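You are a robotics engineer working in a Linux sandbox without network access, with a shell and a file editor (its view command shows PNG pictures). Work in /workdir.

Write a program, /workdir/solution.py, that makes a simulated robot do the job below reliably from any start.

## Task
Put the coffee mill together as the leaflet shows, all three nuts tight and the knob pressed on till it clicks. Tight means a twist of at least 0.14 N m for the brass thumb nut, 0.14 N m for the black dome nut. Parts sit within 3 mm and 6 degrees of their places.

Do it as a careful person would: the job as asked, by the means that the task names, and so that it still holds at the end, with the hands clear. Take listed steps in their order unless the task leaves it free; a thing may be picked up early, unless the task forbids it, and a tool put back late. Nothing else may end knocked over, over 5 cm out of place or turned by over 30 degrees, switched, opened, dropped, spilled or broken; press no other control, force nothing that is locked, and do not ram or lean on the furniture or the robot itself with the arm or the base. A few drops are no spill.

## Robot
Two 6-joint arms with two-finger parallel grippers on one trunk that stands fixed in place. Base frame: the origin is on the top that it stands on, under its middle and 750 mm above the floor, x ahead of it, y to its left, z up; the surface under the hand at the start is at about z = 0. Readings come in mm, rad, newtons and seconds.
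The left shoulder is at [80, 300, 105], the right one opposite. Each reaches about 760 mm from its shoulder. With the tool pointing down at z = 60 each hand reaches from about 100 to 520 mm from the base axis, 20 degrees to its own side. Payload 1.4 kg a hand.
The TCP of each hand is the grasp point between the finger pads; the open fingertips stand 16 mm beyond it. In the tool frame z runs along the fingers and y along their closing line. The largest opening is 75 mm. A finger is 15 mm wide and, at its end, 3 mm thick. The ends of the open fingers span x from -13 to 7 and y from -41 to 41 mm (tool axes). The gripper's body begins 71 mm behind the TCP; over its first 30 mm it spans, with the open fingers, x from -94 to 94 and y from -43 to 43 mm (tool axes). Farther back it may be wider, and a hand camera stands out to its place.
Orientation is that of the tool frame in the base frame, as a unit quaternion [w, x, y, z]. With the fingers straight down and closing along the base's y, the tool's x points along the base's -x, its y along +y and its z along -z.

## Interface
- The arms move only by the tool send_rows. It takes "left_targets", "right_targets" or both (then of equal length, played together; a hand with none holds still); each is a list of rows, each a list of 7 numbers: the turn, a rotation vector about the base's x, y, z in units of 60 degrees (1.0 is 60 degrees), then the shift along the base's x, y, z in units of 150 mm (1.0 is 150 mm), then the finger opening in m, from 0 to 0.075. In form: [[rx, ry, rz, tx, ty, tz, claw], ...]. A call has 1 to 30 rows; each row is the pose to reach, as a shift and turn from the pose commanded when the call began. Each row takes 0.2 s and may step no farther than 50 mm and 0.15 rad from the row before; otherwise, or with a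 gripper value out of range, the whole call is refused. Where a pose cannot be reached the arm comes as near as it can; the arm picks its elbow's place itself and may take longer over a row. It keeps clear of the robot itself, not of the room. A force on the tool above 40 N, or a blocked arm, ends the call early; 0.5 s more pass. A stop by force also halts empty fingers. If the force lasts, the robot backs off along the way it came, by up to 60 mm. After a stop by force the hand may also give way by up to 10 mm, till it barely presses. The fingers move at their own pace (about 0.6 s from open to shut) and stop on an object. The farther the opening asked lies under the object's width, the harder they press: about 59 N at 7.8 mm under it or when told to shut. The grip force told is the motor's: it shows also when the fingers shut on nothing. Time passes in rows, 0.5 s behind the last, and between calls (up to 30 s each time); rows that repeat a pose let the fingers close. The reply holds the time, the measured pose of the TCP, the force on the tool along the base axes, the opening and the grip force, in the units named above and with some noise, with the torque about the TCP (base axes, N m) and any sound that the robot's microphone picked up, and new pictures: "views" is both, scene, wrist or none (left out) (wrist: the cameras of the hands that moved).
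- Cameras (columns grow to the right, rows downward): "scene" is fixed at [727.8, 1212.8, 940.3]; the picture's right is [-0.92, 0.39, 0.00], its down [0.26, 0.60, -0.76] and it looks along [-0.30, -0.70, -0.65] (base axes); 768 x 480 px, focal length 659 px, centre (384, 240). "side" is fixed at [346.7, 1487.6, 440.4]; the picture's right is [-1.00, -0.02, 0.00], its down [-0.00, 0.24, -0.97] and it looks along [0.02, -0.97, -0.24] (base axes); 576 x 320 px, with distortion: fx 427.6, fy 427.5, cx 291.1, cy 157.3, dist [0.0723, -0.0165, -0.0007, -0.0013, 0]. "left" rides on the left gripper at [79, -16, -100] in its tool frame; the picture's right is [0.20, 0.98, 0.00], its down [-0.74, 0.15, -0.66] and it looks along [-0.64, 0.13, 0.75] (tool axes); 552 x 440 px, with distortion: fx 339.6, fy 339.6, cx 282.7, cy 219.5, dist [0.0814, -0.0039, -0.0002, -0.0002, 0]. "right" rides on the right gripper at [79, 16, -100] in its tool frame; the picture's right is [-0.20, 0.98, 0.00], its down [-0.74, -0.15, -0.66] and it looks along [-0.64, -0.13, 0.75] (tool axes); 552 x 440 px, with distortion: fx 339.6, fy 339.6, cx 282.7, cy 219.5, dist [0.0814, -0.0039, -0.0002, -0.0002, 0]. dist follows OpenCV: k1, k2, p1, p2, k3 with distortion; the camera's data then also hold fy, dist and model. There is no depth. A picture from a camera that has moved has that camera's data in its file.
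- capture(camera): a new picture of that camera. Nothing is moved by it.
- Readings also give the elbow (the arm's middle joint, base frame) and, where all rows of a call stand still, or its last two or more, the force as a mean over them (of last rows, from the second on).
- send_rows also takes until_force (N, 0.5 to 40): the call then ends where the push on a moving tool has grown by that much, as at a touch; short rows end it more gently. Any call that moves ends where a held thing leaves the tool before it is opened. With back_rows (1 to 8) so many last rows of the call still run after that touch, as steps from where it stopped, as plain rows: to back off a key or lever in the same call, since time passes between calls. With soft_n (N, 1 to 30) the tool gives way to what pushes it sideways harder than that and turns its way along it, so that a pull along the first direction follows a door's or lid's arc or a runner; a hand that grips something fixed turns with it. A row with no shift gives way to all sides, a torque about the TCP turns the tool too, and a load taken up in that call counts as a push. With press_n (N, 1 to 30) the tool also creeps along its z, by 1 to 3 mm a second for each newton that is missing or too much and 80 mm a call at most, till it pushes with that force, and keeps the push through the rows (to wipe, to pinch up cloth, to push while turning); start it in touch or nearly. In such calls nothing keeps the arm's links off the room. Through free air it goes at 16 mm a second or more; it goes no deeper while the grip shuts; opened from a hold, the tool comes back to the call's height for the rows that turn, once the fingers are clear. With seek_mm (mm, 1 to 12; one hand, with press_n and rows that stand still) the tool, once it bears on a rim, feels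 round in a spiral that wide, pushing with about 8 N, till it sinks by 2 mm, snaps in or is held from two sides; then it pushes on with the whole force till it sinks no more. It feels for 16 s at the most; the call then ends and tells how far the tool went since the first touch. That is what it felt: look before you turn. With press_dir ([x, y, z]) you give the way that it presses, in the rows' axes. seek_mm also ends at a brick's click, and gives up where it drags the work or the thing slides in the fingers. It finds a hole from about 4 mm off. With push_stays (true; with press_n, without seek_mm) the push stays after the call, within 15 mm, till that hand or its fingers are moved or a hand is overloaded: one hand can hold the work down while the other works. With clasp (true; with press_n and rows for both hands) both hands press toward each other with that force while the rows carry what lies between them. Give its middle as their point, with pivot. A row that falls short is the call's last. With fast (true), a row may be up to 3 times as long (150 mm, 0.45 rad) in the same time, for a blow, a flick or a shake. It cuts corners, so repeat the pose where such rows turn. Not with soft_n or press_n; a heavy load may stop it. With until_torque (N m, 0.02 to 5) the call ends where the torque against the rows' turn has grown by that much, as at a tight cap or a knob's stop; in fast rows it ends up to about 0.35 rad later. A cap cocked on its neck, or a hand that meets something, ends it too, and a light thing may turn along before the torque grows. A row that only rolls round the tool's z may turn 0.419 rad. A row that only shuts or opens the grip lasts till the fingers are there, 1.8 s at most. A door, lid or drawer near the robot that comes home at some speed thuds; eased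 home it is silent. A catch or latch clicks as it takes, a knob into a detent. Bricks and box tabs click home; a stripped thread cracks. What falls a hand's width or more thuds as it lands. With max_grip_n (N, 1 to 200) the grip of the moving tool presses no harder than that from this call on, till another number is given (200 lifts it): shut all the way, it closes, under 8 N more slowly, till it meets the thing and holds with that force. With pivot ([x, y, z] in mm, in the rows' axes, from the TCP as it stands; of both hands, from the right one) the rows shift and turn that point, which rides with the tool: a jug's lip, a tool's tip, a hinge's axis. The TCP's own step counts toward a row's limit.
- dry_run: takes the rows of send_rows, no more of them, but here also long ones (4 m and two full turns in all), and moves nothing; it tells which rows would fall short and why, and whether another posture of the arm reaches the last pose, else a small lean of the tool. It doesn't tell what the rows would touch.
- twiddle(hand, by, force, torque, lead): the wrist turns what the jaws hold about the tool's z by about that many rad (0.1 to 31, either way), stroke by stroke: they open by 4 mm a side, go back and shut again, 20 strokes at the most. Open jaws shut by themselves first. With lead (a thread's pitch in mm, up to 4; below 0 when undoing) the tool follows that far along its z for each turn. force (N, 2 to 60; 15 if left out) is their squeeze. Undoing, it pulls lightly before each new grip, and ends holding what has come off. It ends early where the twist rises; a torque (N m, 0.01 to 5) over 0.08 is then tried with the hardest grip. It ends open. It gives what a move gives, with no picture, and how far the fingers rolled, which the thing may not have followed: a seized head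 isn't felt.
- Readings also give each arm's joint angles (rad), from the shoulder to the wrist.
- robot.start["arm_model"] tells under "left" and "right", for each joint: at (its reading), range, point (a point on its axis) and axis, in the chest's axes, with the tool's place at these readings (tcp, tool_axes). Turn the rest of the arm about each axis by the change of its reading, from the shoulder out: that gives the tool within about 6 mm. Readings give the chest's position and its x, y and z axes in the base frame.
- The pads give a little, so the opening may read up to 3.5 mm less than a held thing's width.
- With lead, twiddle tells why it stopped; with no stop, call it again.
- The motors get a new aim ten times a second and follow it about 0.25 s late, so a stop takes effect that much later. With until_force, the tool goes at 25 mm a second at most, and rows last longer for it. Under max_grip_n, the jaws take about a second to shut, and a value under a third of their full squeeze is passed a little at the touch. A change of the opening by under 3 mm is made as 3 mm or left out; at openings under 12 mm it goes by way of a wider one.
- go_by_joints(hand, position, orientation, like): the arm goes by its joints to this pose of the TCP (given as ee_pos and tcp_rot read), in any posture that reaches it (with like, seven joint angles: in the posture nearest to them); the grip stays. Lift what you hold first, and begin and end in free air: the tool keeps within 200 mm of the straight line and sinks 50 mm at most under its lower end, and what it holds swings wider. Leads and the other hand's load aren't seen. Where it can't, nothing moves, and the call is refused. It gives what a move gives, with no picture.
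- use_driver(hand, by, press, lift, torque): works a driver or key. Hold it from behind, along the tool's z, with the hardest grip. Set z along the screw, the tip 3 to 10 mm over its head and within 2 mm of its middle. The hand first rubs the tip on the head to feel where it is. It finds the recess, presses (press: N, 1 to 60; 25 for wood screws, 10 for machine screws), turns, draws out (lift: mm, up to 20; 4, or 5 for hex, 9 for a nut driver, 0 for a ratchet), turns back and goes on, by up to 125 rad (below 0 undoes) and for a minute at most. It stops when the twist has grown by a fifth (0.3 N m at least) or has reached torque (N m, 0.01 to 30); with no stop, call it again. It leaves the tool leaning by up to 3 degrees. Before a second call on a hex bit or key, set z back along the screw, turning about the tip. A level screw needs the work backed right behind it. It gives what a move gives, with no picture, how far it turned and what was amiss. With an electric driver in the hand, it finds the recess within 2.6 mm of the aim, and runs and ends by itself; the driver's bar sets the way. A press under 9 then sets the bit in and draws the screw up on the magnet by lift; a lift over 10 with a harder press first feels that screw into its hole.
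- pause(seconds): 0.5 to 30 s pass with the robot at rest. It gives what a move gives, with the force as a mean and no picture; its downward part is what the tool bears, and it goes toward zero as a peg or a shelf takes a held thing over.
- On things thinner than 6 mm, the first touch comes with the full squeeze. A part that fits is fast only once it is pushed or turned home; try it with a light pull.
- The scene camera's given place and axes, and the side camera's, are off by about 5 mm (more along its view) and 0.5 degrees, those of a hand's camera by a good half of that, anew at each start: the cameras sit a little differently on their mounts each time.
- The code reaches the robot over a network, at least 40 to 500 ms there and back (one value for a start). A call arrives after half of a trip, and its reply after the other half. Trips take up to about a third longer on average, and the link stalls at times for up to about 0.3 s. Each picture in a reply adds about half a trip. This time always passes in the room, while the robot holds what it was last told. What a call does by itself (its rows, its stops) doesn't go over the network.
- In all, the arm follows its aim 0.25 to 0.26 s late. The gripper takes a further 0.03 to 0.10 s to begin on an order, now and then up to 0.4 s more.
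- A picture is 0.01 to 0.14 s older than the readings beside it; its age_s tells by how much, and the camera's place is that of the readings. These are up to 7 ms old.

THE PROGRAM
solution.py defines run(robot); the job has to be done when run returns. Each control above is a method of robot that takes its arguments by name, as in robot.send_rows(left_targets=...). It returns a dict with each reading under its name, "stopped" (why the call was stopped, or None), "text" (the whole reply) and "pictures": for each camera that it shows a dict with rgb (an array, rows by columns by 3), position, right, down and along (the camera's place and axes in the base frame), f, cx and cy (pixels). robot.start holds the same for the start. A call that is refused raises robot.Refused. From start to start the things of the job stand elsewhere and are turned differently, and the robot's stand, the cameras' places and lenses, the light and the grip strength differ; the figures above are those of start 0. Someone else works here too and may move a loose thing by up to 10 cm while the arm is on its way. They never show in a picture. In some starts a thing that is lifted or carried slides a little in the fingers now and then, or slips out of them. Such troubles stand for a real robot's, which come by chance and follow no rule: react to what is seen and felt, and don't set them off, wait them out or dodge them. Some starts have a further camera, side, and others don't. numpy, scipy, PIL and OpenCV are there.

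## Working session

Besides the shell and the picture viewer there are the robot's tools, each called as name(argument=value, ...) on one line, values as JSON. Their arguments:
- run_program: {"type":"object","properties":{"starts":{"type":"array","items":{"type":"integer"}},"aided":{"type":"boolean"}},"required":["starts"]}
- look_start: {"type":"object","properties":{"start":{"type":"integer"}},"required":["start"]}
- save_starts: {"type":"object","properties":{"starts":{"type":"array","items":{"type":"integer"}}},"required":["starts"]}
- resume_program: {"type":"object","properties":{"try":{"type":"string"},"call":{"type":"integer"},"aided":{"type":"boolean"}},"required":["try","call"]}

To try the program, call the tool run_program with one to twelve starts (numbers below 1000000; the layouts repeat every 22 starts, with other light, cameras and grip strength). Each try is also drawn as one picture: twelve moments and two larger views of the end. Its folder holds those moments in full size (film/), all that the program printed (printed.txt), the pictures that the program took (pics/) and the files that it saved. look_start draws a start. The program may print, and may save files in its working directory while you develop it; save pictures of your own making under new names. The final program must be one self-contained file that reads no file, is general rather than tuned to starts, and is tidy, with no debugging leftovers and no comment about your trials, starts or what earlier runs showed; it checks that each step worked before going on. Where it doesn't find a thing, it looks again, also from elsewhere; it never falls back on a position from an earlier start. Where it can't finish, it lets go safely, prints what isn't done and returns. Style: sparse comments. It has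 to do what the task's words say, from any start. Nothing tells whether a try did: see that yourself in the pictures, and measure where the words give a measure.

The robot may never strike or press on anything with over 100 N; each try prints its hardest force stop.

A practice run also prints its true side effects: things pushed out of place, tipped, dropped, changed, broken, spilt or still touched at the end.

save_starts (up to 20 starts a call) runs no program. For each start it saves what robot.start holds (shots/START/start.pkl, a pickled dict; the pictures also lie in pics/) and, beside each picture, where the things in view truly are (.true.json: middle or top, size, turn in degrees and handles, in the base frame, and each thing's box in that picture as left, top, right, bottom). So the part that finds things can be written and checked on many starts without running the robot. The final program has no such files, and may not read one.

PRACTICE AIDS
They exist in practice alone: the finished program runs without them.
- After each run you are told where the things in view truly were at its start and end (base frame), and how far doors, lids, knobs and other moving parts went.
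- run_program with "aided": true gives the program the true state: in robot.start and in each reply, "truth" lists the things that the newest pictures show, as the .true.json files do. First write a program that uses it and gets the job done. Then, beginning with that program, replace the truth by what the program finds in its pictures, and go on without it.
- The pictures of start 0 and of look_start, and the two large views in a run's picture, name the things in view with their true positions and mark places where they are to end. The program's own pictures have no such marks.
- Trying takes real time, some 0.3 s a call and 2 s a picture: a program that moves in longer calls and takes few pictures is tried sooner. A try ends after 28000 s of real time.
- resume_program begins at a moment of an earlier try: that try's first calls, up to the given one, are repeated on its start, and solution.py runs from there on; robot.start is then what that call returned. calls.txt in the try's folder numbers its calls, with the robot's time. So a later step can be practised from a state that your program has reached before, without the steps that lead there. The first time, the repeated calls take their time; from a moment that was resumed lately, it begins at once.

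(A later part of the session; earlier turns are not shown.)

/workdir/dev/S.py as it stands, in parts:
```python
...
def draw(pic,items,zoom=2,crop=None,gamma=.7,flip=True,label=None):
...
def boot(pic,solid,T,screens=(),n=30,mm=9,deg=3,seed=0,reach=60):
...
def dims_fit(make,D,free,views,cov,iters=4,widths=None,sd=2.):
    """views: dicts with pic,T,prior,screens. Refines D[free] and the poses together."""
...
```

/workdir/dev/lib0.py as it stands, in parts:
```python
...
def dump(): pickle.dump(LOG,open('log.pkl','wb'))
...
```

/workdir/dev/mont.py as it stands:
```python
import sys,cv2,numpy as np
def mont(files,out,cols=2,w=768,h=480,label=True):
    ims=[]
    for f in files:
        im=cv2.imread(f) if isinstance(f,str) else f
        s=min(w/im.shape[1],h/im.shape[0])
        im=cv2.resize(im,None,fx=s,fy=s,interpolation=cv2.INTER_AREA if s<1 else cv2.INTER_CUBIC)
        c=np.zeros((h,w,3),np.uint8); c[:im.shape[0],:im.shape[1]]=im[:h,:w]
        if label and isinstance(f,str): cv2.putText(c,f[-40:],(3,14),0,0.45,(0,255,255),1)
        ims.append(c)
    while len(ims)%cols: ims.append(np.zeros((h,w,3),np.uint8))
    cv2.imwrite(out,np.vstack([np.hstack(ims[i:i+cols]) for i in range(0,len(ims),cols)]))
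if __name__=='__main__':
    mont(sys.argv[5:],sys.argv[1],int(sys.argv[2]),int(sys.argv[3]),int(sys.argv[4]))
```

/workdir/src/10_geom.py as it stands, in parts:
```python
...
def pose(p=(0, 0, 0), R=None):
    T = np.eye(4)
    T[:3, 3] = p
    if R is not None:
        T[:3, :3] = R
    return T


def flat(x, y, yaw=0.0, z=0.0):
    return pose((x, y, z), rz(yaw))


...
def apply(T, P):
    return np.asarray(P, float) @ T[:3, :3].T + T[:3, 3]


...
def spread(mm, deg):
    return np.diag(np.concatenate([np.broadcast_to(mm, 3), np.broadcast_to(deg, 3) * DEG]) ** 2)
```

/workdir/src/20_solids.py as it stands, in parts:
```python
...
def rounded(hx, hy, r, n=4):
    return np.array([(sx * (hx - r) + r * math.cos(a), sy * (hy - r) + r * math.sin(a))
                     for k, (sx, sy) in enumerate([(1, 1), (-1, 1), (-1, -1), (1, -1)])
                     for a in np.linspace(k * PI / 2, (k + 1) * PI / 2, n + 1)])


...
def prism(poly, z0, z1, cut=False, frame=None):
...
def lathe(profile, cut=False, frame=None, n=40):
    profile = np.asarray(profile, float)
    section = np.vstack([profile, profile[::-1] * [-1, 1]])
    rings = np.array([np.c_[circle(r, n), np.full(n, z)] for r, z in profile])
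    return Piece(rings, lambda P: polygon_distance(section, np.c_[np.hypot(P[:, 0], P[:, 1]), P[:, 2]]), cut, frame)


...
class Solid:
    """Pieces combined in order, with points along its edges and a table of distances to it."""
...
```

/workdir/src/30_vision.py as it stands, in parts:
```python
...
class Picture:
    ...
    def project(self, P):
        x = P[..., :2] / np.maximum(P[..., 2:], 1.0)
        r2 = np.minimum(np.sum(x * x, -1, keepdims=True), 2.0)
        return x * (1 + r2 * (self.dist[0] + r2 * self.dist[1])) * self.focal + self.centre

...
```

```bash
cd /workdir; cat dev/m3.py dev/m2.py dev/k1.py dev/k2.py dev/f2.py dev/layouts.py; ls runs/008_start11 | head; ls shots/11 shots/11/pics; cat shots/11/pics/000_scene.true.json | head -50
```

```text
from S import *
L=pickle.load(open('../runs/008_start11/log.pkl','rb'))
D=dict(h=66,r=8,z0=65,z1=77,pr=22.4,nx=28.1,ny=5.15,s=52,sr=3,sz=93,br=4.7,w0=7.7,w1=17,wy=8.7,c=70,cz=57,w=67,pz=8,cr=3,zb=0)
def make(D,raw=False):
    g=type('o',(),D)
    P=[prism(rounded(g.h,g.h,g.r),g.z0,g.z1),box(-g.w,g.w,-g.w,g.w,g.pz,g.cz),prism(rounded(g.c,g.c,g.cr,2),g.cz,g.z0),prism(rounded(g.c,g.c,g.cr,2),g.zb,g.pz),
       prism(circle(g.pr,16),g.z0,g.z1,True),box(-g.nx,g.nx,-g.ny,g.ny,g.z0,g.z1,True),rod(g.sr,g.z1,g.sz,frame=flat(g.s,g.s)),rod(g.sr,g.z1,g.sz,frame=flat(-g.s,-g.s)),
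       rod(g.br,55,g.z0,True),box(g.w0,g.w1,-g.wy,g.wy,55,g.z0,True),box(-g.w1,-g.w0,-g.wy,g.wy,55,g.z0,True)]
    return P if raw else Solid(P,2,1.5)
body=make(D)
B=flat(225,406,158*DEG);V=[];old=pickle.load(open('m2.pkl','rb'))
for i,T in old.items():
    pic=Picture(L[i]['r']['pictures']['left']);T=T@pose((0,0,2))
    if i in(50,54): T=boot(pic,body,T,n=80,mm=6,deg=3).T
    V.append(dict(i=i,pic=pic,T=T,prior=T))
body=dims_fit(make,D,[k for k in D if k not in('s','z1')],V,spread(8,5),5)
pickle.dump({v['i']:(v['T'],v['fit'].info) for v in V},open('m3.pkl','wb'))
v={v['i']:v for v in V}
ims=[draw(v[i]['pic'],[(body,v[i]['T'])],1.5,(60,0,500,300),label=i) for i in(50,54,76)]
mont(ims,'../view/a.png',3,660,450)
from S import *
L=pickle.load(open('../runs/008_start11/log.pkl','rb'))
D=dict(h=66,r=8,z0=69,z1=79,pr=22,nx=28,ny=4.7,s=52,sr=3,sz=93,br=4.5,w0=8,w1=17,wy=8)
def make(D,raw=False):
    g=type('o',(),D)
    P=[prism(rounded(g.h,g.h,g.r),g.z0,g.z1),box(-65,65,-65,65,0,g.z0),lathe([(g.pr,g.z0),(g.pr,g.z1)],True),box(-g.nx,g.nx,-g.ny,g.ny,g.z0,g.z1,True),rod(g.sr,g.z1,g.sz,frame=flat(g.s,g.s)),rod(g.sr,g.z1,g.sz,frame=flat(-g.s,-g.s)),
       rod(g.br,55,g.z0,True),box(g.w0,g.w1,-g.wy,g.wy,55,g.z0,True),box(-g.w1,-g.w0,-g.wy,g.wy,55,g.z0,True)]
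    if raw: return P
    s=Solid(P,2,1.5);k=s.P[:,2]>68
    for a in('P','T','N1','N2','length','sharp'): setattr(s,a,getattr(s,a)[k])
    s.source=tuple(x[k] for x in s.source);return s
body=make(D)
B=flat(225,406,158*DEG);V=[]
for i,e in enumerate(L):
  if e['tag']=='S coffee mill body':
    pic=Picture(e['r']['pictures']['left']);f=boot(pic,body,inv(pic.given)@B);V.append(dict(i=i,pic=pic,T=f.T,prior=f.T))
body=dims_fit(make,D,[k for k in D if k not in('s','z1')],V,spread(8,5),5)
for v in V: print(v['i'],'%.2f'%v['score'],twist(v['pic'].given,B@inv(v['T']))*[1,1,1,57,57,57])
pickle.dump({v['i']:v['T'] for v in V},open('m2.pkl','wb'))
v={v['i']:v for v in V}
ims=[draw(v[i]['pic'],[(body,v[i]['T'])],1.1,(60,0,500,300),label=i) for i in(50,54,56,64)]
ims+=[rectify(v[54]['pic'],v[54]['T'],(70,0,0),(0,1,0),(0,0,1),(-80,80),(-10,100),3),rectify(v[54]['pic'],v[54]['T'],(67,0,0),(0,1,0),(0,0,1),(-80,80),(-10,100),3),rectify(v[62]['pic'],v[62]['T'],(0,0,79),(1,0,0),(0,1,0),(-35,35),(-27,27),6,5),rectify(v[62]['pic'],v[62]['T'],(0,0,D['z0']),(1,0,0),(0,1,0),(-35,35),(-27,27),6,5)]
mont(ims,'../view/a.png',4,484,330)
from S import *
import lib0
from scipy.optimize import least_squares
L=pickle.load(open('../runs/008_start11/log.pkl','rb'));M=pickle.load(open('m3.pkl','rb'))
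data=[]
for i,(T,info) in M.items():
    r=L[i]['r'];pic=Picture(r['pictures']['left']);q=lib0.canon('left',r['left_joint angles'])
    tool=pose(*lib0.fk('left',q));dq=q-lib0.ik('left',L[i]['p'],L[i]['R'],-.1)
    data.append((i,q,inv(tool)@pic.given,T,dq,pic.given))
X=data[0][2]
for i,q,_,T,dq,g in data:
    B=flat(225,406,158*DEG);A=pose(*lib0.fk('left',q));d=B@inv(T)@inv(X)
    print(i,q,'tcp err',d[:3,3]-A[:3,3],'rot',rotvec(d[:3,:3]@A[:3,:3].T)/DEG,'dq',(dq*1000).round())
def grav(q):
    p,R,P=lib0.fk('left',q,True);c=[(P[0]+P[1])/2,(P[1]+P[2])/2,P[3],P[3]+R@[0,0,80]];m=[1.5,1.,.8,.8]
    W=lib0.Rz(q[0]);ay=W[:,1];ax=W@lib0.Ry(q[1]+q[2]+q[3]-PI)@[1,0,0]
    t=lambda o,a,k:sum(a@np.cross(c[j]-o,[0,0,-m[j]*9.8e-3]) for j in range(k,4))
    return vec(0,t(P[0],ay,0),t(P[1],ay,1),t(P[2],ay,2),t(P[3],ax,3),0)
for name,use in(('off+cam',(1,0,0,0)),('+sag',(1,1,0,0)),('+sag+play(dq)',(1,1,1,0)),('+sag+play(g)',(1,1,0,1)),('all',(1,1,1,1))):
    def res(x,full=False):
        out=[]
        for i,q,_,T,dq,g in data:
            G=grav(q);qq=q+x[:6]+use[1]*x[15:21]*G+use[2]*x[21:27]*np.tanh(dq/.003)+use[3]*x[27:33]*np.tanh(G/.05)
            C=step(pose(*lib0.fk('left',qq))@X,x[6:12]);d=twist(C@T,flat(225+x[12],406+x[13],158*DEG+x[14]));out.append(d*[1,1,1,150,150,150])
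        if full: return np.array(out)
        return np.r_[np.ravel(out)/.3,x[:6]/.05,x[6:9]/3,x[9:12]/.006,x[12:14]/.5,x[14]/.006,x[15:]/.02]
    x=least_squares(res,np.zeros(33),x_scale=np.r_[[.01]*6,[1]*3,[.01]*3,1,1,[.01]*19]).x;r=res(x,True)
    print(name,'rms',np.sqrt((r**2).mean(0))*[1,1,1,.382,.382,.382]);print('  off',x[:6]/DEG,'cam',x[6:9],x[9:12]/DEG,'B',x[12:15],'\n  sag',x[15:21]/DEG,x[21:27]/DEG,x[27:]/DEG)
exec(open('k1.py').read().split('X=data')[0])
X=data[0][2]
for i,q,_,T,dq,g in sorted(data,key=lambda d:d[1][4]):
    B=flat(225,406,158*DEG)@pose((0,-1,0));A=pose(*lib0.fk('left',q));d=B@inv(T)@inv(X)
    print(i,q,'qerr',(lib0.ik('left',d[:3,3],d[:3,:3],-.3)-q)/DEG,'tool frame',twist(A,d)*[1,1,1,57.3,57.3,57.3])
ims=[]
for s in range(12):
    d=pickle.load(open(f'../shots/{s}/start.pkl','rb'));pic=Picture(d['pictures']['left'])
    tool=pose(d['left_ee_pos'],lib0.qmat(d['left_tcp_rot']));im=(255*(pic.rgb[:,:,::-1]/255.)**.6).astype('uint8')
    uv=pic.project(apply(inv(pic.given)@tool,[[0,-37.5,16],[0,37.5,16]]))
    out=[]
    for (u,v),(x,y) in zip(uv,((150,120),(350,155))):
        c=cv2.resize(im[y:y+60,x:x+50],None,fx=3,fy=3,interpolation=cv2.INTER_CUBIC);cv2.circle(c,(int((u-x)*3),int((v-y)*3)),2,(0,0,255),-1);cv2.drawMarker(c,(75,90),(0,255,0),0,9);out.append(c)
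    ims.append(np.hstack(out))
mont(ims,'../view/a.png',6,300,180)
from S import *
import lib0
L=pickle.load(open('../runs/009_start11/log.pkl','rb'))
r=L[2]['r'];pic=Picture(r['pictures']['left']);X=inv(pose(r['left_ee_pos'],lib0.qmat(r['left_tcp_rot'])))@pic.given
def tri(a,b,s):
    A=np.zeros((3,3));v=np.zeros(3)
    for uv,w in((a,74.9),(b,22.)):
        d=X[:3,:3]@pic.rays(uv);M=np.eye(3)-np.outer(d,d);A+=M;v+=M@(X[:3,3]-[0,s*w/2,0])
    return np.linalg.solve(A,v)
P=lambda x,y:((x)/1.8-.5,y/1.8+130-.5)
for n,a,b,s in(('tipA out',(327,50),(1445,72),-1),('tipA in',(339,55),(1454,75),-1),('kinkA',(266,126),(1406,148),-1),('padA',(192,330),(1395,349),-1),('baseA in',(158,385),(1388,402),-1),
  ('tipB in',(669,110),(1553,91),1),('tipB out',(680,110),(1561,91),1),('shoulderB',(651,148),(1541,128),1),('kinkB',(727,190),(1594,177),1),('padB',(792,394),(1607,372),1),('baseB in',(833,467),(1630,443),1),('baseB out',(955,483),(1761,460),1),('kink2B',(893,370),(1720,352),1),('rack',(540,437),(1325,419),1),('rack corner',(983,530),(1779,508),1)):
    print(n,tri(P(*a),P(b[0]-994,b[1]),s))
def bp(uv,y):
    d=X[:3,:3]@pic.rays(uv);return X[:3,3]+d*(y-X[1,3])/d[1]
print('B far',[bp(P(*a),37.45) for a in((669,110),(651,148),(640,280),(633,441))])
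print('B near',[bp(P(*a),37.45) for a in((673,111),(720,215),(792,380),(833,467))])
print('A far',[bp(P(*a),-37.45) for a in((339,58),(338,100),(300,280),(249,495))])
print('A near',[bp(P(*a),-37.45) for a in((336,56),(270,180),(192,330),(158,385))])
ims=[]
for i in(24,35,33):
    r=L[i]['r'];pic=Picture(r['pictures']['right']);T=inv(pic.given)@pose(r['left_ee_pos'],lib0.qmat(r['left_tcp_rot']))
    w=r['left_width']/2
    if i==33: ims.append(rectify(pic,T,(20,0,0),(0,1,0),(0,0,-1),(-110,110),(-40,280),2.2,20,.55))
    else: ims.append(rectify(pic,T,(0,w*np.sign(inv(T)[1,3]),0),(-1,0,0),(0,0,-1),(-120,150),(-40,280),2.2,20,.55))
    print(inv(T)[:3,3])
cv2.imwrite('../view/a.png',np.hstack(ims))
import json,glob,pickle,numpy as np,cv2
L={}
for s in range(40):
    for t in json.load(open(f'/workdir/shots/{s}/pics/000_scene.true.json'))['things']:
        L.setdefault(s%22,{})[(t['name'],tuple(t['centre']))]=t
LAY={k:list(v.values()) for k,v in L.items()}
if __name__=='__main__':
    ims=[]
    S=0.27
    for k in range(22):
        im=np.full((290,380,3),255,np.uint8)
        P=lambda x,y:(int((900-y)*S),int((850-x)*S))
        for b in((60,300),(60,-300)):
            cv2.circle(im,P(*b),int(45*S),(0,0,0),-1);cv2.circle(im,P(*b),int(480*S),(200,200,200),1)
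        cv2.circle(im,P(0,0),int(45*S),(120,60,60),-1)
        ab={'coffee mill body':'B','grounds drawer':'D','burr spindle':'S','copper hopper':'H','hopper lid':'L','grind wheel':'W','steel crank':'C','brass thumb nut':'t','black dome nut':'d','crank knob':'K','ring burr':'R'}
        for t in LAY[k]:
            c=np.array(t['centre'][:2]);a=np.radians(t['yaw']);R=np.array([[np.cos(a),-np.sin(a)],[np.sin(a),np.cos(a)]])
            pts=np.array([P(*(c+R@(np.array(t['size'][:2])*u/2))) for u in([1,1],[1,-1],[-1,-1],[-1,1])])
            cv2.polylines(im,[pts],True,(0,0,200) if t['name'] in ab else (150,150,0),1)
            if t['name'] in('coffee mill body','grounds drawer'): cv2.line(im,P(*c),P(*(c+R@[0,-90])),(0,150,0),1)
            if t['name'] in ab: cv2.putText(im,ab[t['name']],tuple(np.array(P(*c))+[3,-3]),0,0.45,(200,0,0),1)
        cv2.putText(im,str(k),(5,20),0,0.7,(0,0,0),2);cv2.rectangle(im,(0,0),(379,289),(0,0,0))
        ims.append(im)
    ims+= [ims[0]*0]*2
    cv2.imwrite('view/a.png',np.vstack([np.hstack(ims[i:i+4]) for i in range(0,24,4)]))
calls.txt
film
film.png
log.pkl
log.txt
pics
printed.txt
solution.py
shots/11:
pics
start.pkl

shots/11/pics:
000_left.json
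000_left.png
000_left.true.json
000_right.json
000_right.png
000_right.true.json
000_scene.json
000_scene.png
000_scene.true.json
000_side.json
000_side.png
000_side.true.json
{"time_s": 0.0, "things": [{"name": "coffee mill body", "centre": [225.0, 406.0, 47.0], "size": [140.0, 138.0, 93.0], "yaw": 158.0, "tilt": 0, "foot_top_z": [0.0, 93.0], "box": [326, 202, 408, 284]}, {"name": "grounds drawer", "centre": [280.0, 586.0, 21.0], "size": [104.0, 136.0, 42.0], "yaw": 89.0, "tilt": 0, "foot_top_z": [0.0, 42.0], "box": [275, 265, 345, 328]}, {"name": "ring burr", "centre": [304.0, 54.0, 11.0], "size": [53.0, 42.0, 22.0], "yaw": 105.0, "tilt": 0, "foot_top_z": [0.0, 22.0], "box": [394, 141, 407, 158]}, {"name": "burr spindle", "centre": [263.0, 193.0, 63.0], "size": [25.0, 25.0, 113.0], "yaw": -121.0, "tilt": 0, "foot_top_z": [6.0, 119.0], "box": [388, 154, 397, 187]}, {"name": "copper hopper", "centre": [68.0, 748.0, 23.0], "size": [127.0, 127.0, 46.0], "yaw": 117.0, "tilt": 0, "foot_top_z": [0.0, 46.0], "box": [325, 376, 389, 442]}, {"name": "hopper lid", "centre": [162.0, 23.0, 7.0], "size": [82.0, 82.0, 14.0], "yaw": 65.0, "tilt": 0, "foot_top_z": [0.0, 14.0], "box": [440, 150, 466, 171]}, {"name": "grind wheel", "centre": [80.0, 472.0, 5.0], "size": [40.0, 40.0, 10.0], "yaw": -178.0, "tilt": 0, "foot_top_z": [0.0, 10.0], "box": [402, 286, 420, 303]}, {"name": "steel crank", "centre": [370.0, 376.0, 12.0], "size": [106.0, 24.0, 24.0], "yaw": -106.0, "tilt": 0, "foot_top_z": [0.0, 24.0], "box": [306, 204, 339, 234]}, {"name": "brass thumb nut", "centre": [260.0, 717.0, 8.0], "size": [22.0, 22.0, 15.0], "yaw": 145.0, "tilt": 0, "foot_top_z": [0.0, 15.0], "box": [277, 344, 288, 356]}, {"name": "brass thumb nut", "centre": [405.0, 570.0, 8.0], "size": [22.0, 22.0, 15.0], "yaw":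 129.0, "tilt": 0, "foot_top_z": [0.0, 15.0], "box": [261, 266, 271, 276]}, {"name": "black dome nut", "centre": [411.0, 129.0, 10.0], "size": [22.0, 22.0, 20.0], "yaw": -140.0, "tilt": 0, "foot_top_z": [0.0, 20.0], "box": [351, 149, 359, 158]}, {"name": "crank knob", "centre": [334.0, 792.0, 13.0], "size": [29.0, 29.0, 40.0], "yaw": -171.0, "tilt": 81, "foot_top_z": [-4.0, 31.0], "box": [220, 356, 242, 373]}, {"name": "ring shelf", "centre": [341.0, -270.0, 6.0], "size": [133.0, 119.0, 12.0], "yaw": -90.0, "tilt": 0, "foot_top_z": [0.0, 12.0], "box": [420, 76, 458, 102]}, {"name": "leaflet", "centre": [561.0, 344.0, 133.0], "size": [420.0, 193.0, 265.0], "yaw": -92.0, "tilt": 0, "foot_top_z": [0.0, 265.0], "box": [158, 53, 340, 258]}, {"name": "wooden pillar", "centre": [228.0, -280.0, 60.0], "size": [18.0, 18.0, 100.0], "yaw": -90.0, "tilt": 0, "foot_top_z": [10.0, 110.0], "box": [465, 62, 476, 93]}, {"name": "wooden pillar", "centre": [228.0, -330.0, 60.0], "size": [18.0, 18.0, 100.0], "yaw": -90.0, "tilt": 0, "foot_top_z": [10.0, 110.0], "box": [472, 54, 482, 85]}]}
```

View /workdir/start0/pics/000_scene.png

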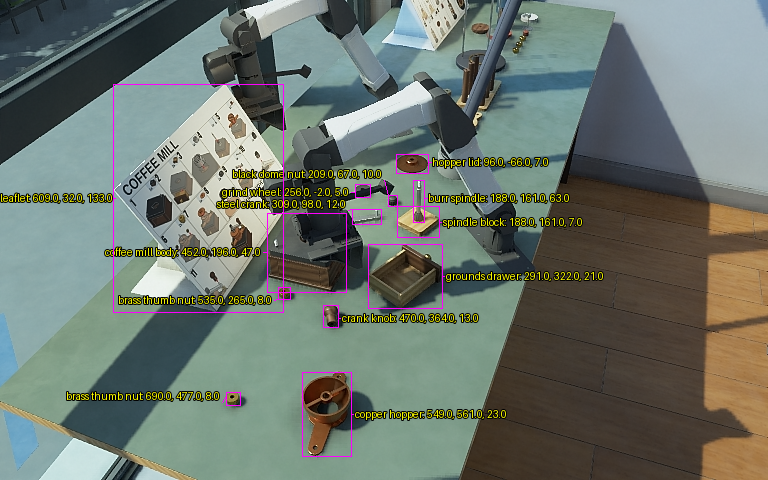

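```bash
cd /workdir/dev; cat > v1.py <<'E'
from S import *
import layouts
L=pickle.load(open('../runs/008_start11/log.pkl','rb'))
def crop(i,c,half,L=L,out=330,h='left'):
    pic=Picture(L[i]['r']['pictures'][h]);C=apply(inv(pic.given),c);uv=pic.project(C);s=int(half*339/C[2])
    im=(255*(pic.rgb[:,:,::-1]/255.)**.7).astype('uint8');im=cv2.getRectSubPix(im,(2*s,2*s),tuple(map(float,uv)))
    return cv2.resize(im,(out,out),interpolation=cv2.INTER_CUBIC)[::-1,::-1].copy()
if __name__=='__main__':
  ims=[]
  for idx,c,half in((range(2,13,2),(304,54,11),50),(range(15,22,2),(263,193,60),80),(range(24,28,2),(411,129,10),40),(range(37,48,2),(370,376,12),75)):
    for i in idx: ims.append(crop(i,c,half))
  mont(ims,'../view/a.png',6,300,300)
E
python v1.py
```

```text
(no output)
```

View /workdir/view/a.png

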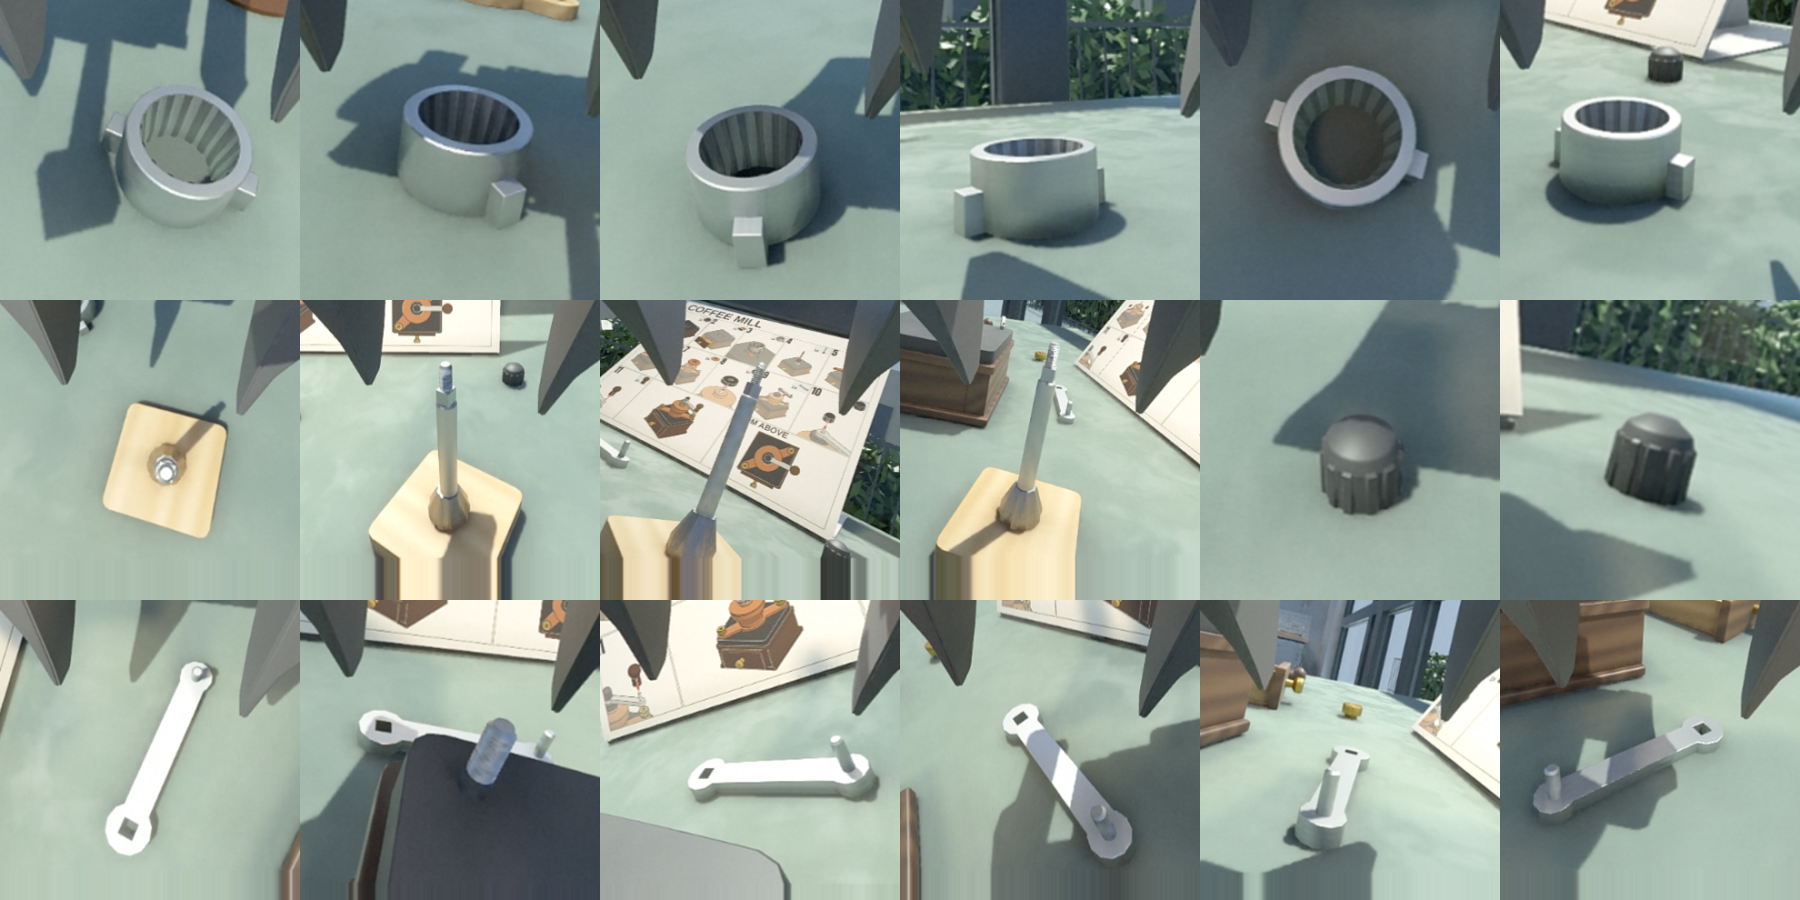

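```bash
cd /workdir/dev; cat > v2.py <<'E'
from v1 import *
L7=pickle.load(open('../runs/007_start7/log.pkl','rb'))
print([(t['name'],t['centre'],t['yaw']) for t in layouts.LAY[7]])
ims=[]
for idx,c,half in((range(83,94,2),(260,717,8),30),(range(96,107,2),(280,586,21),100),(range(109,120,2),(334,792,13),45),(range(135,146,2),(68,748,23),90)):
    for i in idx: ims.append(crop(i,c,half))
for i in range(122,127,2): ims.append(crop(i,(80,472,5),45))
lid=[t for t in layouts.LAY[7] if t['name']=='hopper lid'][0]['centre']
for i in (2,4,8): ims.append(crop(i,lid,65,L7))
mont(ims,'../view/a.png',6,280,280)
E
python v2.py
```

```text
[('coffee mill body', [295.0, 343.0, 47.0], 75.0), ('grounds drawer', [126.0, 547.0, 21.0], -57.0), ('ring burr', [307.0, 132.0, 11.0], -87.0), ('burr spindle', [130.0, 155.0, 63.0], -102.0), ('copper hopper', [95.0, 775.0, 23.0], 45.0), ('hopper lid', [198.0, -95.0, 7.0], -35.0), ('grind wheel', [168.0, 31.0, 5.0], 66.0), ('steel crank', [369.0, 10.0, 12.0], -161.0), ('brass thumb nut', [343.0, 512.0, 8.0], -96.0), ('brass thumb nut', [297.0, 560.0, 8.0], -168.0), ('black dome nut', [242.0, 138.0, 10.0], 58.0), ('crank knob', [303.0, 789.0, 13.0], 74.0), ('leaflet', [523.0, 281.0, 133.0], -94.0), ('ring shelf', [341.0, -370.0, 6.0], -90.0), ('wooden pillar', [228.0, -380.0, 60.0], -90.0), ('wooden pillar', [228.0, -430.0, 60.0], -90.0), ('ring shelf', [218.0, -265.0, 6.0], -90.0)]Traceback (most recent call last):
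  File "/workdir/dev/v2.py", line 6, in <module>
    for i in idx: ims.append(crop(i,c,half))
                             ~~~~^^^^^^^^^^
  File "/workdir/dev/v1.py", line 6, in crop
    im=(255*(pic.rgb[:,:,::-1]/255.)**.7).astype('uint8');im=cv2.getRectSubPix(im,(2*s,2*s),tuple(map(float,uv)))
                                                             ~~~~~~~~~~~~~~~~~^^^^^^^^^^^^^^^^^^^^^^^^^^^^^^^^^^^
cv2.error: OpenCV(4.12.0) /io/opencv/modules/core/src/matrix.cpp:246: error: (-215:Assertion failed) s >= 0 in function 'setSize'
```

View /workdir/view/a.png

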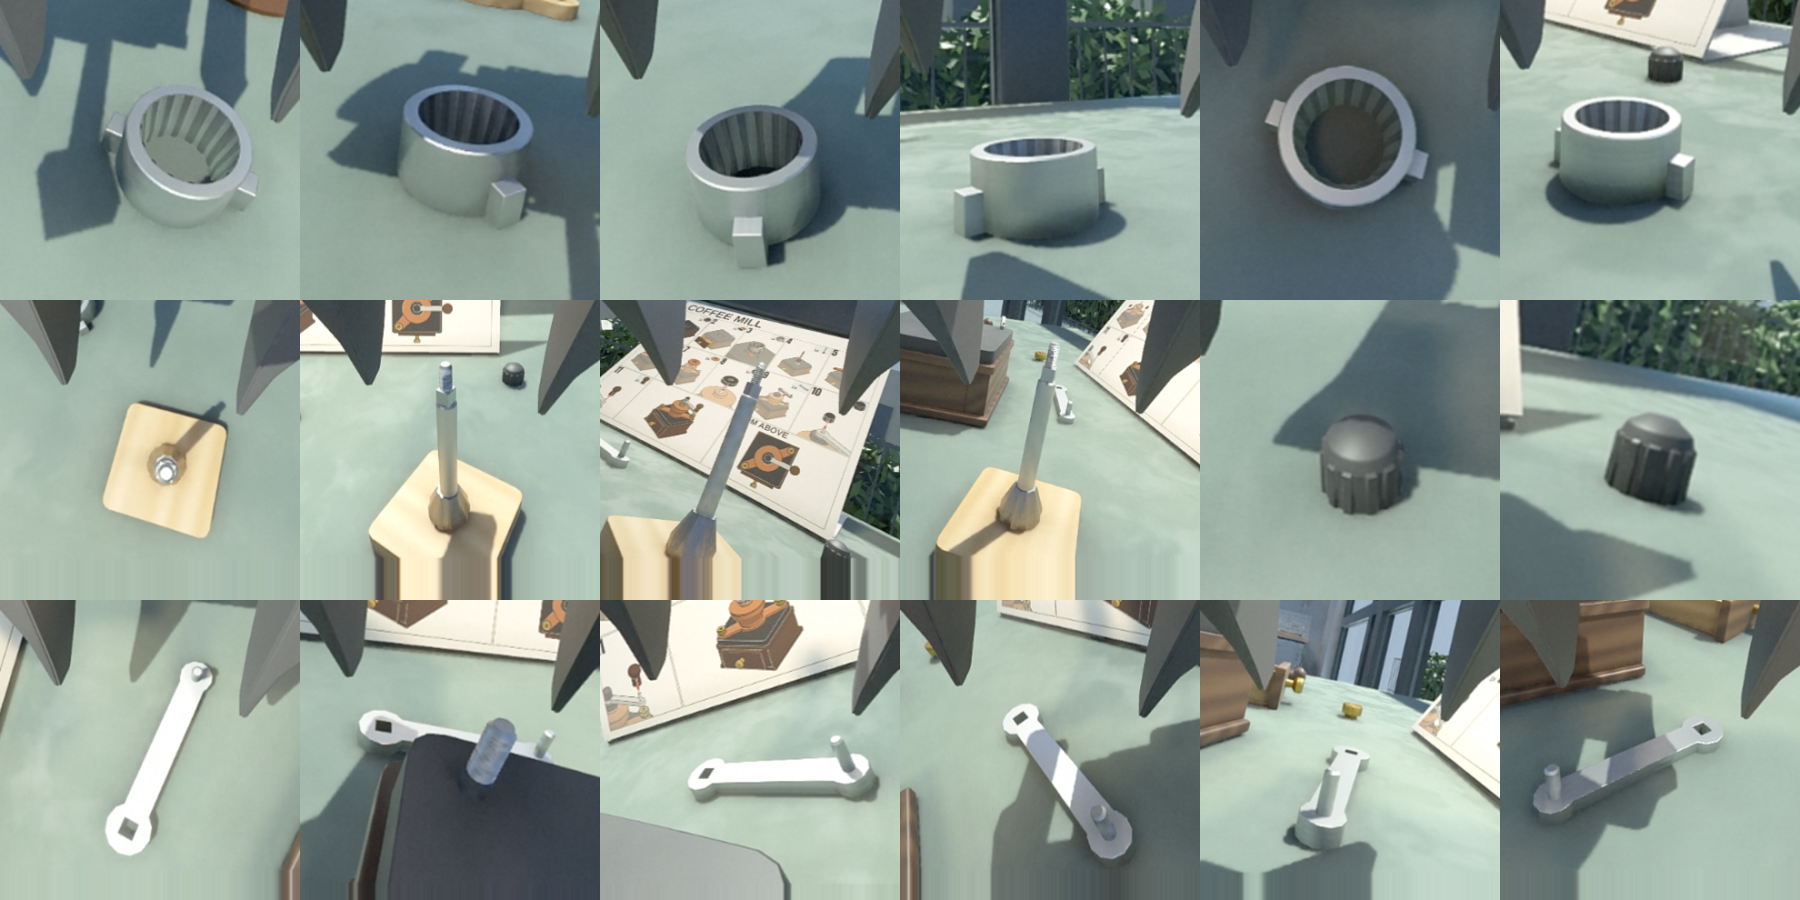

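```bash
cd /workdir/dev; sed -i 's/(260,717,8),30/(405,570,8),30/' v2.py; python v2.py | tail -1 | cut -c1-50
```

```text
[('coffee mill body', [295.0, 343.0, 47.0], 75.0),
```

View /workdir/view/a.png

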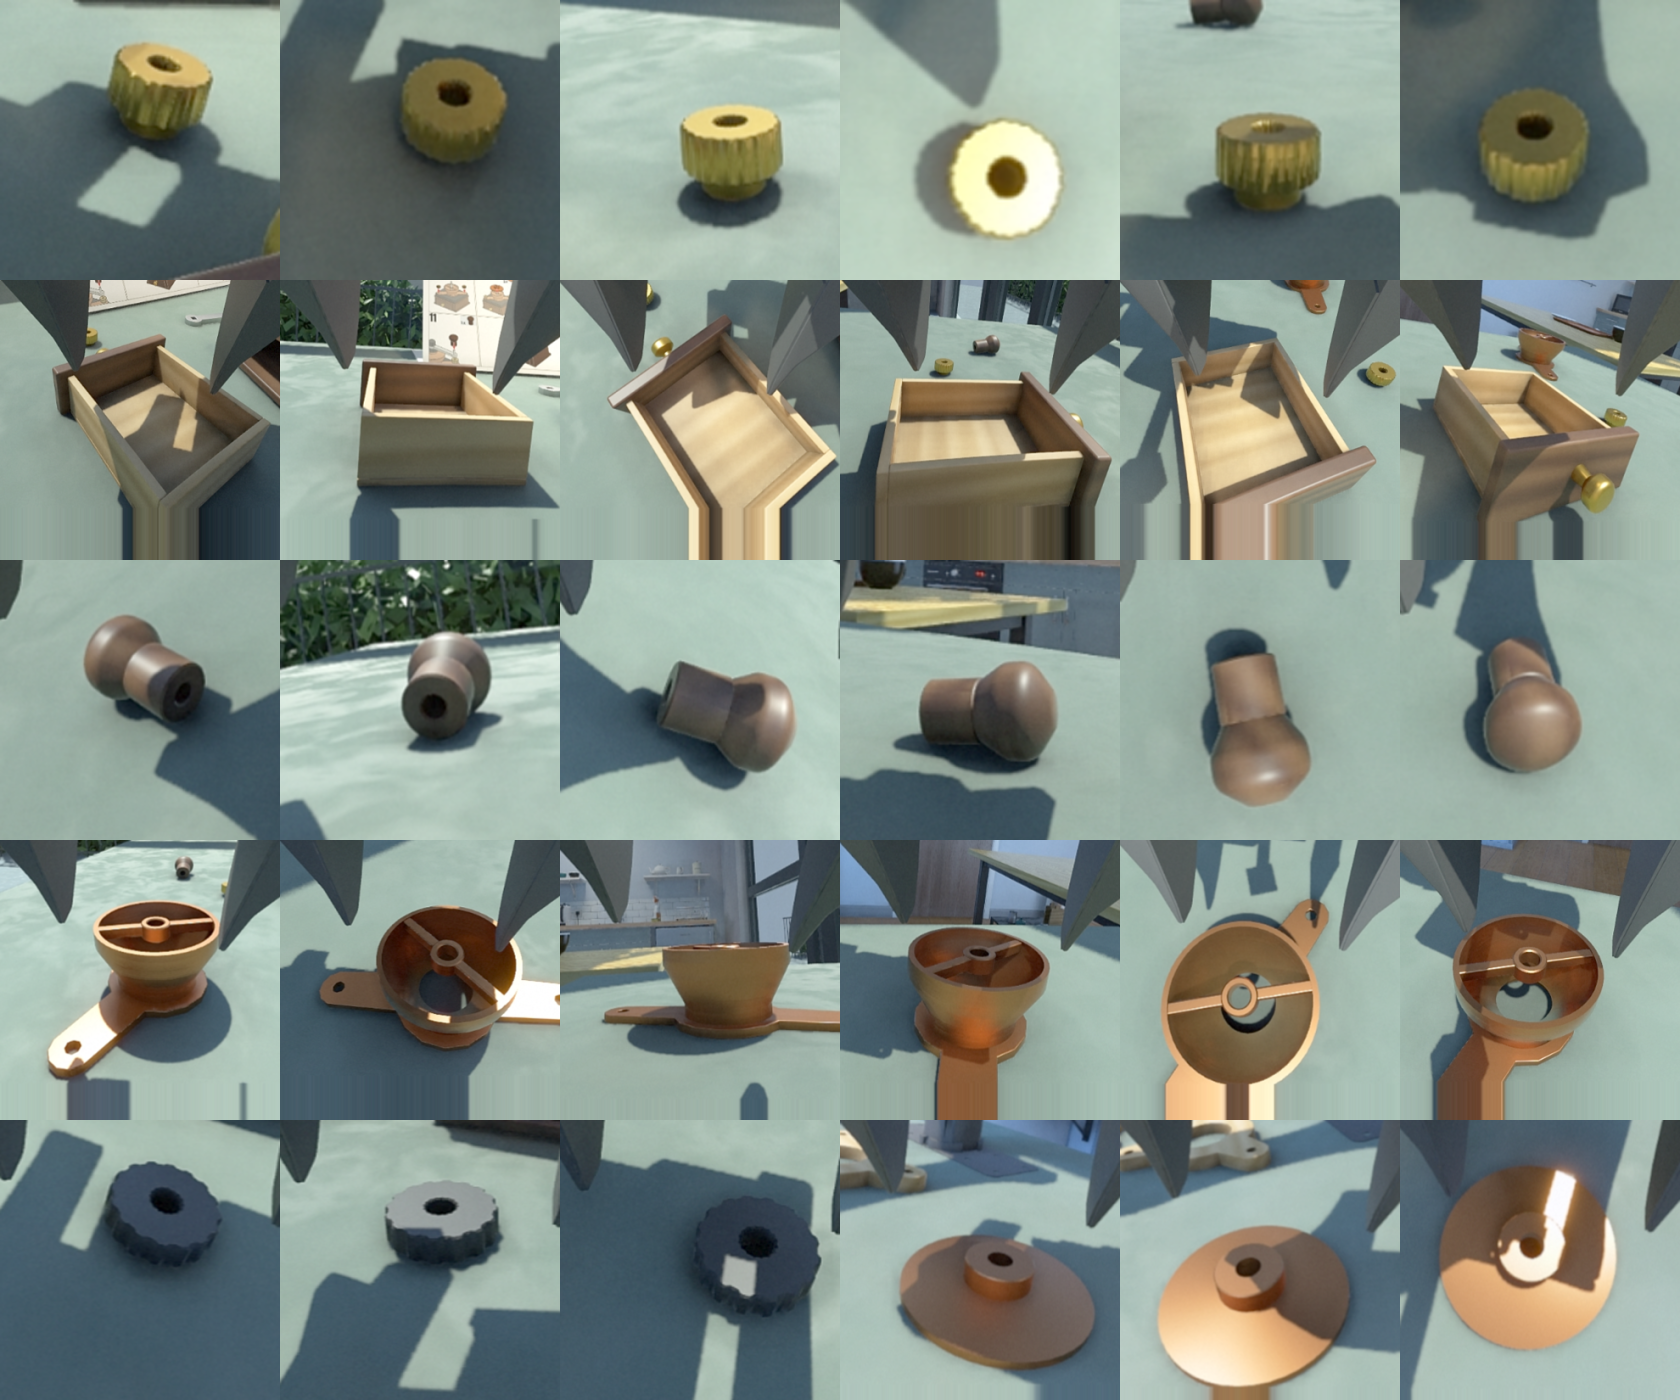

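```bash
cd /workdir/dev; cat > m4.py <<'E'
from S import *
L=pickle.load(open('../runs/008_start11/log.pkl','rb'))
def G(D): return type('o',(),D)
def mk(f,**k):
    def make(D,raw=False):
        P=f(G(D));return P if raw else Solid(P,**k)
    return make
SIDE=pose(R=rx(PI/2))
M={}
M['ring']=(dict(R=21,h=22,a=16,b=12,lx=26.5,ly=3.75,lh=12),lambda g:[rod(g.R,0,g.h,n=40),box(-g.lx,g.lx,-g.ly,g.ly,0,g.lh),lathe([(g.b,0),(g.a,g.h)],True)],['R'],range(2,13,2),flat(304,54,105*DEG))
M['spindle']=(dict(r0=10,z1=18,r1=12.3,z2=35,r2=7,r=5,z3=98,s=4,z4=107,t=3,z5=119,bh=35,br=5,bz=14),lambda g:[prism(rounded(g.bh,g.bh,g.br,3),0,g.bz,frame=flat(0,0,BY)),lathe([(g.r0,g.bz),(g.r1,g.z1),(g.r2,g.z2)]),rod(g.r,g.z2,g.z3),box(-g.s,g.s,-g.s,g.s,g.z3,g.z4),rod(g.t,g.z4,g.z5)],['bh','bz'],range(15,22,2),flat(263,193,-121*DEG))
BY=0
M['dome']=(dict(R=10.7,h=12,r1=9.5,z1=16,r2=6,z2=19,z3=20),lambda g:[lathe([(g.R,0),(g.R,g.h),(g.r1,g.z1),(g.r2,g.z2),(.5,g.z3)])],['z3'],range(24,35,2),flat(411,129))
M['crank']=(dict(R=12,t=8,L=84,r=10,w=7.5,s=4.5,p=3,h=24),lambda g:[rod(g.R,0,g.t,n=14),rod(g.r,0,g.t,frame=flat(g.L,0),n=14),box(0,g.L,-g.w,g.w,0,g.t),rod(g.p,g.t,g.h,frame=flat(g.L,0)),box(-g.s,g.s,-g.s,g.s,0,g.t,True)],['L'],(37,41,43,45,47),flat(370,376,-106*DEG)@pose((-41,0,0)))
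M['nut']=(dict(R=10.7,z=5,h=15,r=7,b=3.5),lambda g:[rod(g.r,0,g.z),rod(g.R,g.z,g.h),rod(g.b,0,g.h,True)],['h'],range(83,94,2),flat(405,570))
M['drawer']=(dict(w=46,y1=68,y0=-42,h=36,t=5,f=4,pw=52,py=-50,ph=42,pz=0,kz=21,kr=8,k0=-60,k1=-68,sr=4),lambda g:[box(-g.w,g.w,g.y0,g.y1,0,g.h),box(-g.w+g.t,g.w-g.t,g.y0,g.y1-g.t,g.f,g.h,True),box(-g.pw,g.pw,g.py,g.y0,g.pz,g.ph),rod(g.sr,-g.py,-g.k0,frame=pose((0,0,g.kz))@SIDE),lathe([(g.kr*.7,-g.k0),(g.kr,-g.k0+2),(g.kr,-g.k1-2),(g.kr*.7,-g.k1)],frame=pose((0,0,g.kz))@SIDE)],['pw','y1'],range(96,107,2),flat(280,586,89*DEG))
M['knob']=(dict(r0=10,r1=9.5,z1=18,r2=14.5,z2=28,r3=12,z3=35,r4=6,z4=39.3,h=40,b=3.5),lambda g:[lathe([(g.r0,0),(g.r1,g.z1),(g.r2,g.z2),(g.r3,g.z3),(g.r4,g.z4),(.5,g.h)]),rod(g.b,0,16,True)],['h'],range(109,120,2),None)
M['wheel']=(dict(R=19.5,h=10,b=5.5),lambda g:[rod(g.R,0,g.h,n=40),rod(g.b,0,g.h,True)],['h'],range(122,133,2),flat(80,472))
E45=flat(0,0,PI/4)
M['hopper']=(dict(fr=33,ft=5,e=73.54,er=11.5,eb=3.8,r0=27,r1=39,z1=38,h=46,ri=36.5,rb=17,hr=9,hb=5.8,hz=38,bw=2.5,bz=40,ht=46),lambda g:[rod(g.fr,0,g.ft,n=20),box(-g.e,g.e,-g.er,g.er,0,g.ft,frame=E45)]+[rod(g.er,0,g.ft,frame=E45@flat(s*g.e,0)) for s in(1,-1)]+[rod(g.eb,0,g.ft,True,frame=E45@flat(s*g.e,0)) for s in(1,-1)]+[lathe([(g.r0,g.ft),(g.r1,g.z1),(g.r1,g.h)]),lathe([(g.rb,0),(g.ri,g.z1),(g.ri,g.h)],True),box(-37,37,-g.bw,g.bw,g.bz,g.h),rod(g.hr,g.hz,g.ht),rod(g.hb,g.hz,g.ht,True)],['h','e'],range(135,146,2),flat(68,748,117*DEG))
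if __name__=='__main__':
  ims=[]
  for name in sys.argv[1:]:
    D,f,fix,idx,W=M[name];make=mk(f,spacing=1.2 if name not in('drawer','hopper') else 2);sol=make(D);V=[]
    Ws=[W] if W is not None else [flat(334,792,a*PI/6,13)@pose(R=ry(81*DEG))@pose((0,0,-20)) for a in range(12)]
    if name=='crank': Ws.append(flat(370,376,74*DEG)@pose((-41,0,0)))
    if name=='hopper': Ws.append(W@flat(0,0,PI/2))
    if len(Ws)>1:
        sc=[sum(boot(p,sol,inv(p.given)@w,n=6).score for p in [Picture(L[i]['r']['pictures']['left']) for i in idx[:5:2]]) for w in Ws];print(np.array(sc));W=Ws[np.argmax(sc)]
    for i in idx:
        pic=Picture(L[i]['r']['pictures']['left']);T=boot(pic,sol,inv(pic.given)@W,n=40).T;V.append(dict(i=i,pic=pic,T=T,prior=T))
    print(name);sol=dims_fit(make,D,[k for k in D if k not in fix],V,spread(8,3),6)
    pickle.dump((D,{v['i']:(v['T'],v['fit'].info) for v in V}),open(f'm4_{name}.pkl','wb'))
    ims+=[draw(v['pic'],[(sol,v['T'])],300,12,label=v['i']) for v in V]+[np.zeros((9,9,3),'uint8')]*(6-len(V))
  mont(ims,'../view/a.png',6,300,300)
E
time python m4.py ring spindle dome crank nut
```

```text
ring
h=21.76(0.07) a=16.46(0.03) b=13.11(0.06) lx=26.79(0.05) ly=4.11(0.04) lh=11.61(0.09)
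scores [0.7  0.79 0.74 0.73 0.71 0.79]
spindle
r0=12.11(0.09) z1=19.86(0.35) r1=12.40(0.07) z2=34.42(0.15) r2=6.52(0.08) r=4.92(0.03) z3=98.02(0.22) s=3.32(0.04) z4=106.36(0.23) t=2.70(0.04) z5=119.48(0.23) br=5.92(0.21)
scores [0.78 0.78 0.79 0.79]
dome
R=10.68(0.15) h=12.52(0.34) r1=8.87(0.24) z1=16.52(0.34) r2=5.14(0.42) z2=19.28(0.35)
scores [0.66 0.88 0.86 0.81 0.77 0.92]
[1.93 1.58]
crank
R=11.58(0.06) t=7.22(0.09) r=8.77(0.07) w=6.91(0.03) s=3.95(0.06) p=2.92(0.03) h=22.44(0.20)
scores [0.84 0.79 0.8  0.68 0.69]
nut
R=11.04(0.09) z=5.11(0.09) r=7.02(0.15) b=3.85(0.06)
scores [0.69 0.67 0.77 0.89 0.66 0.73]
real	0m17.127s
user	0m23.350s
sys	0m0.483s
```

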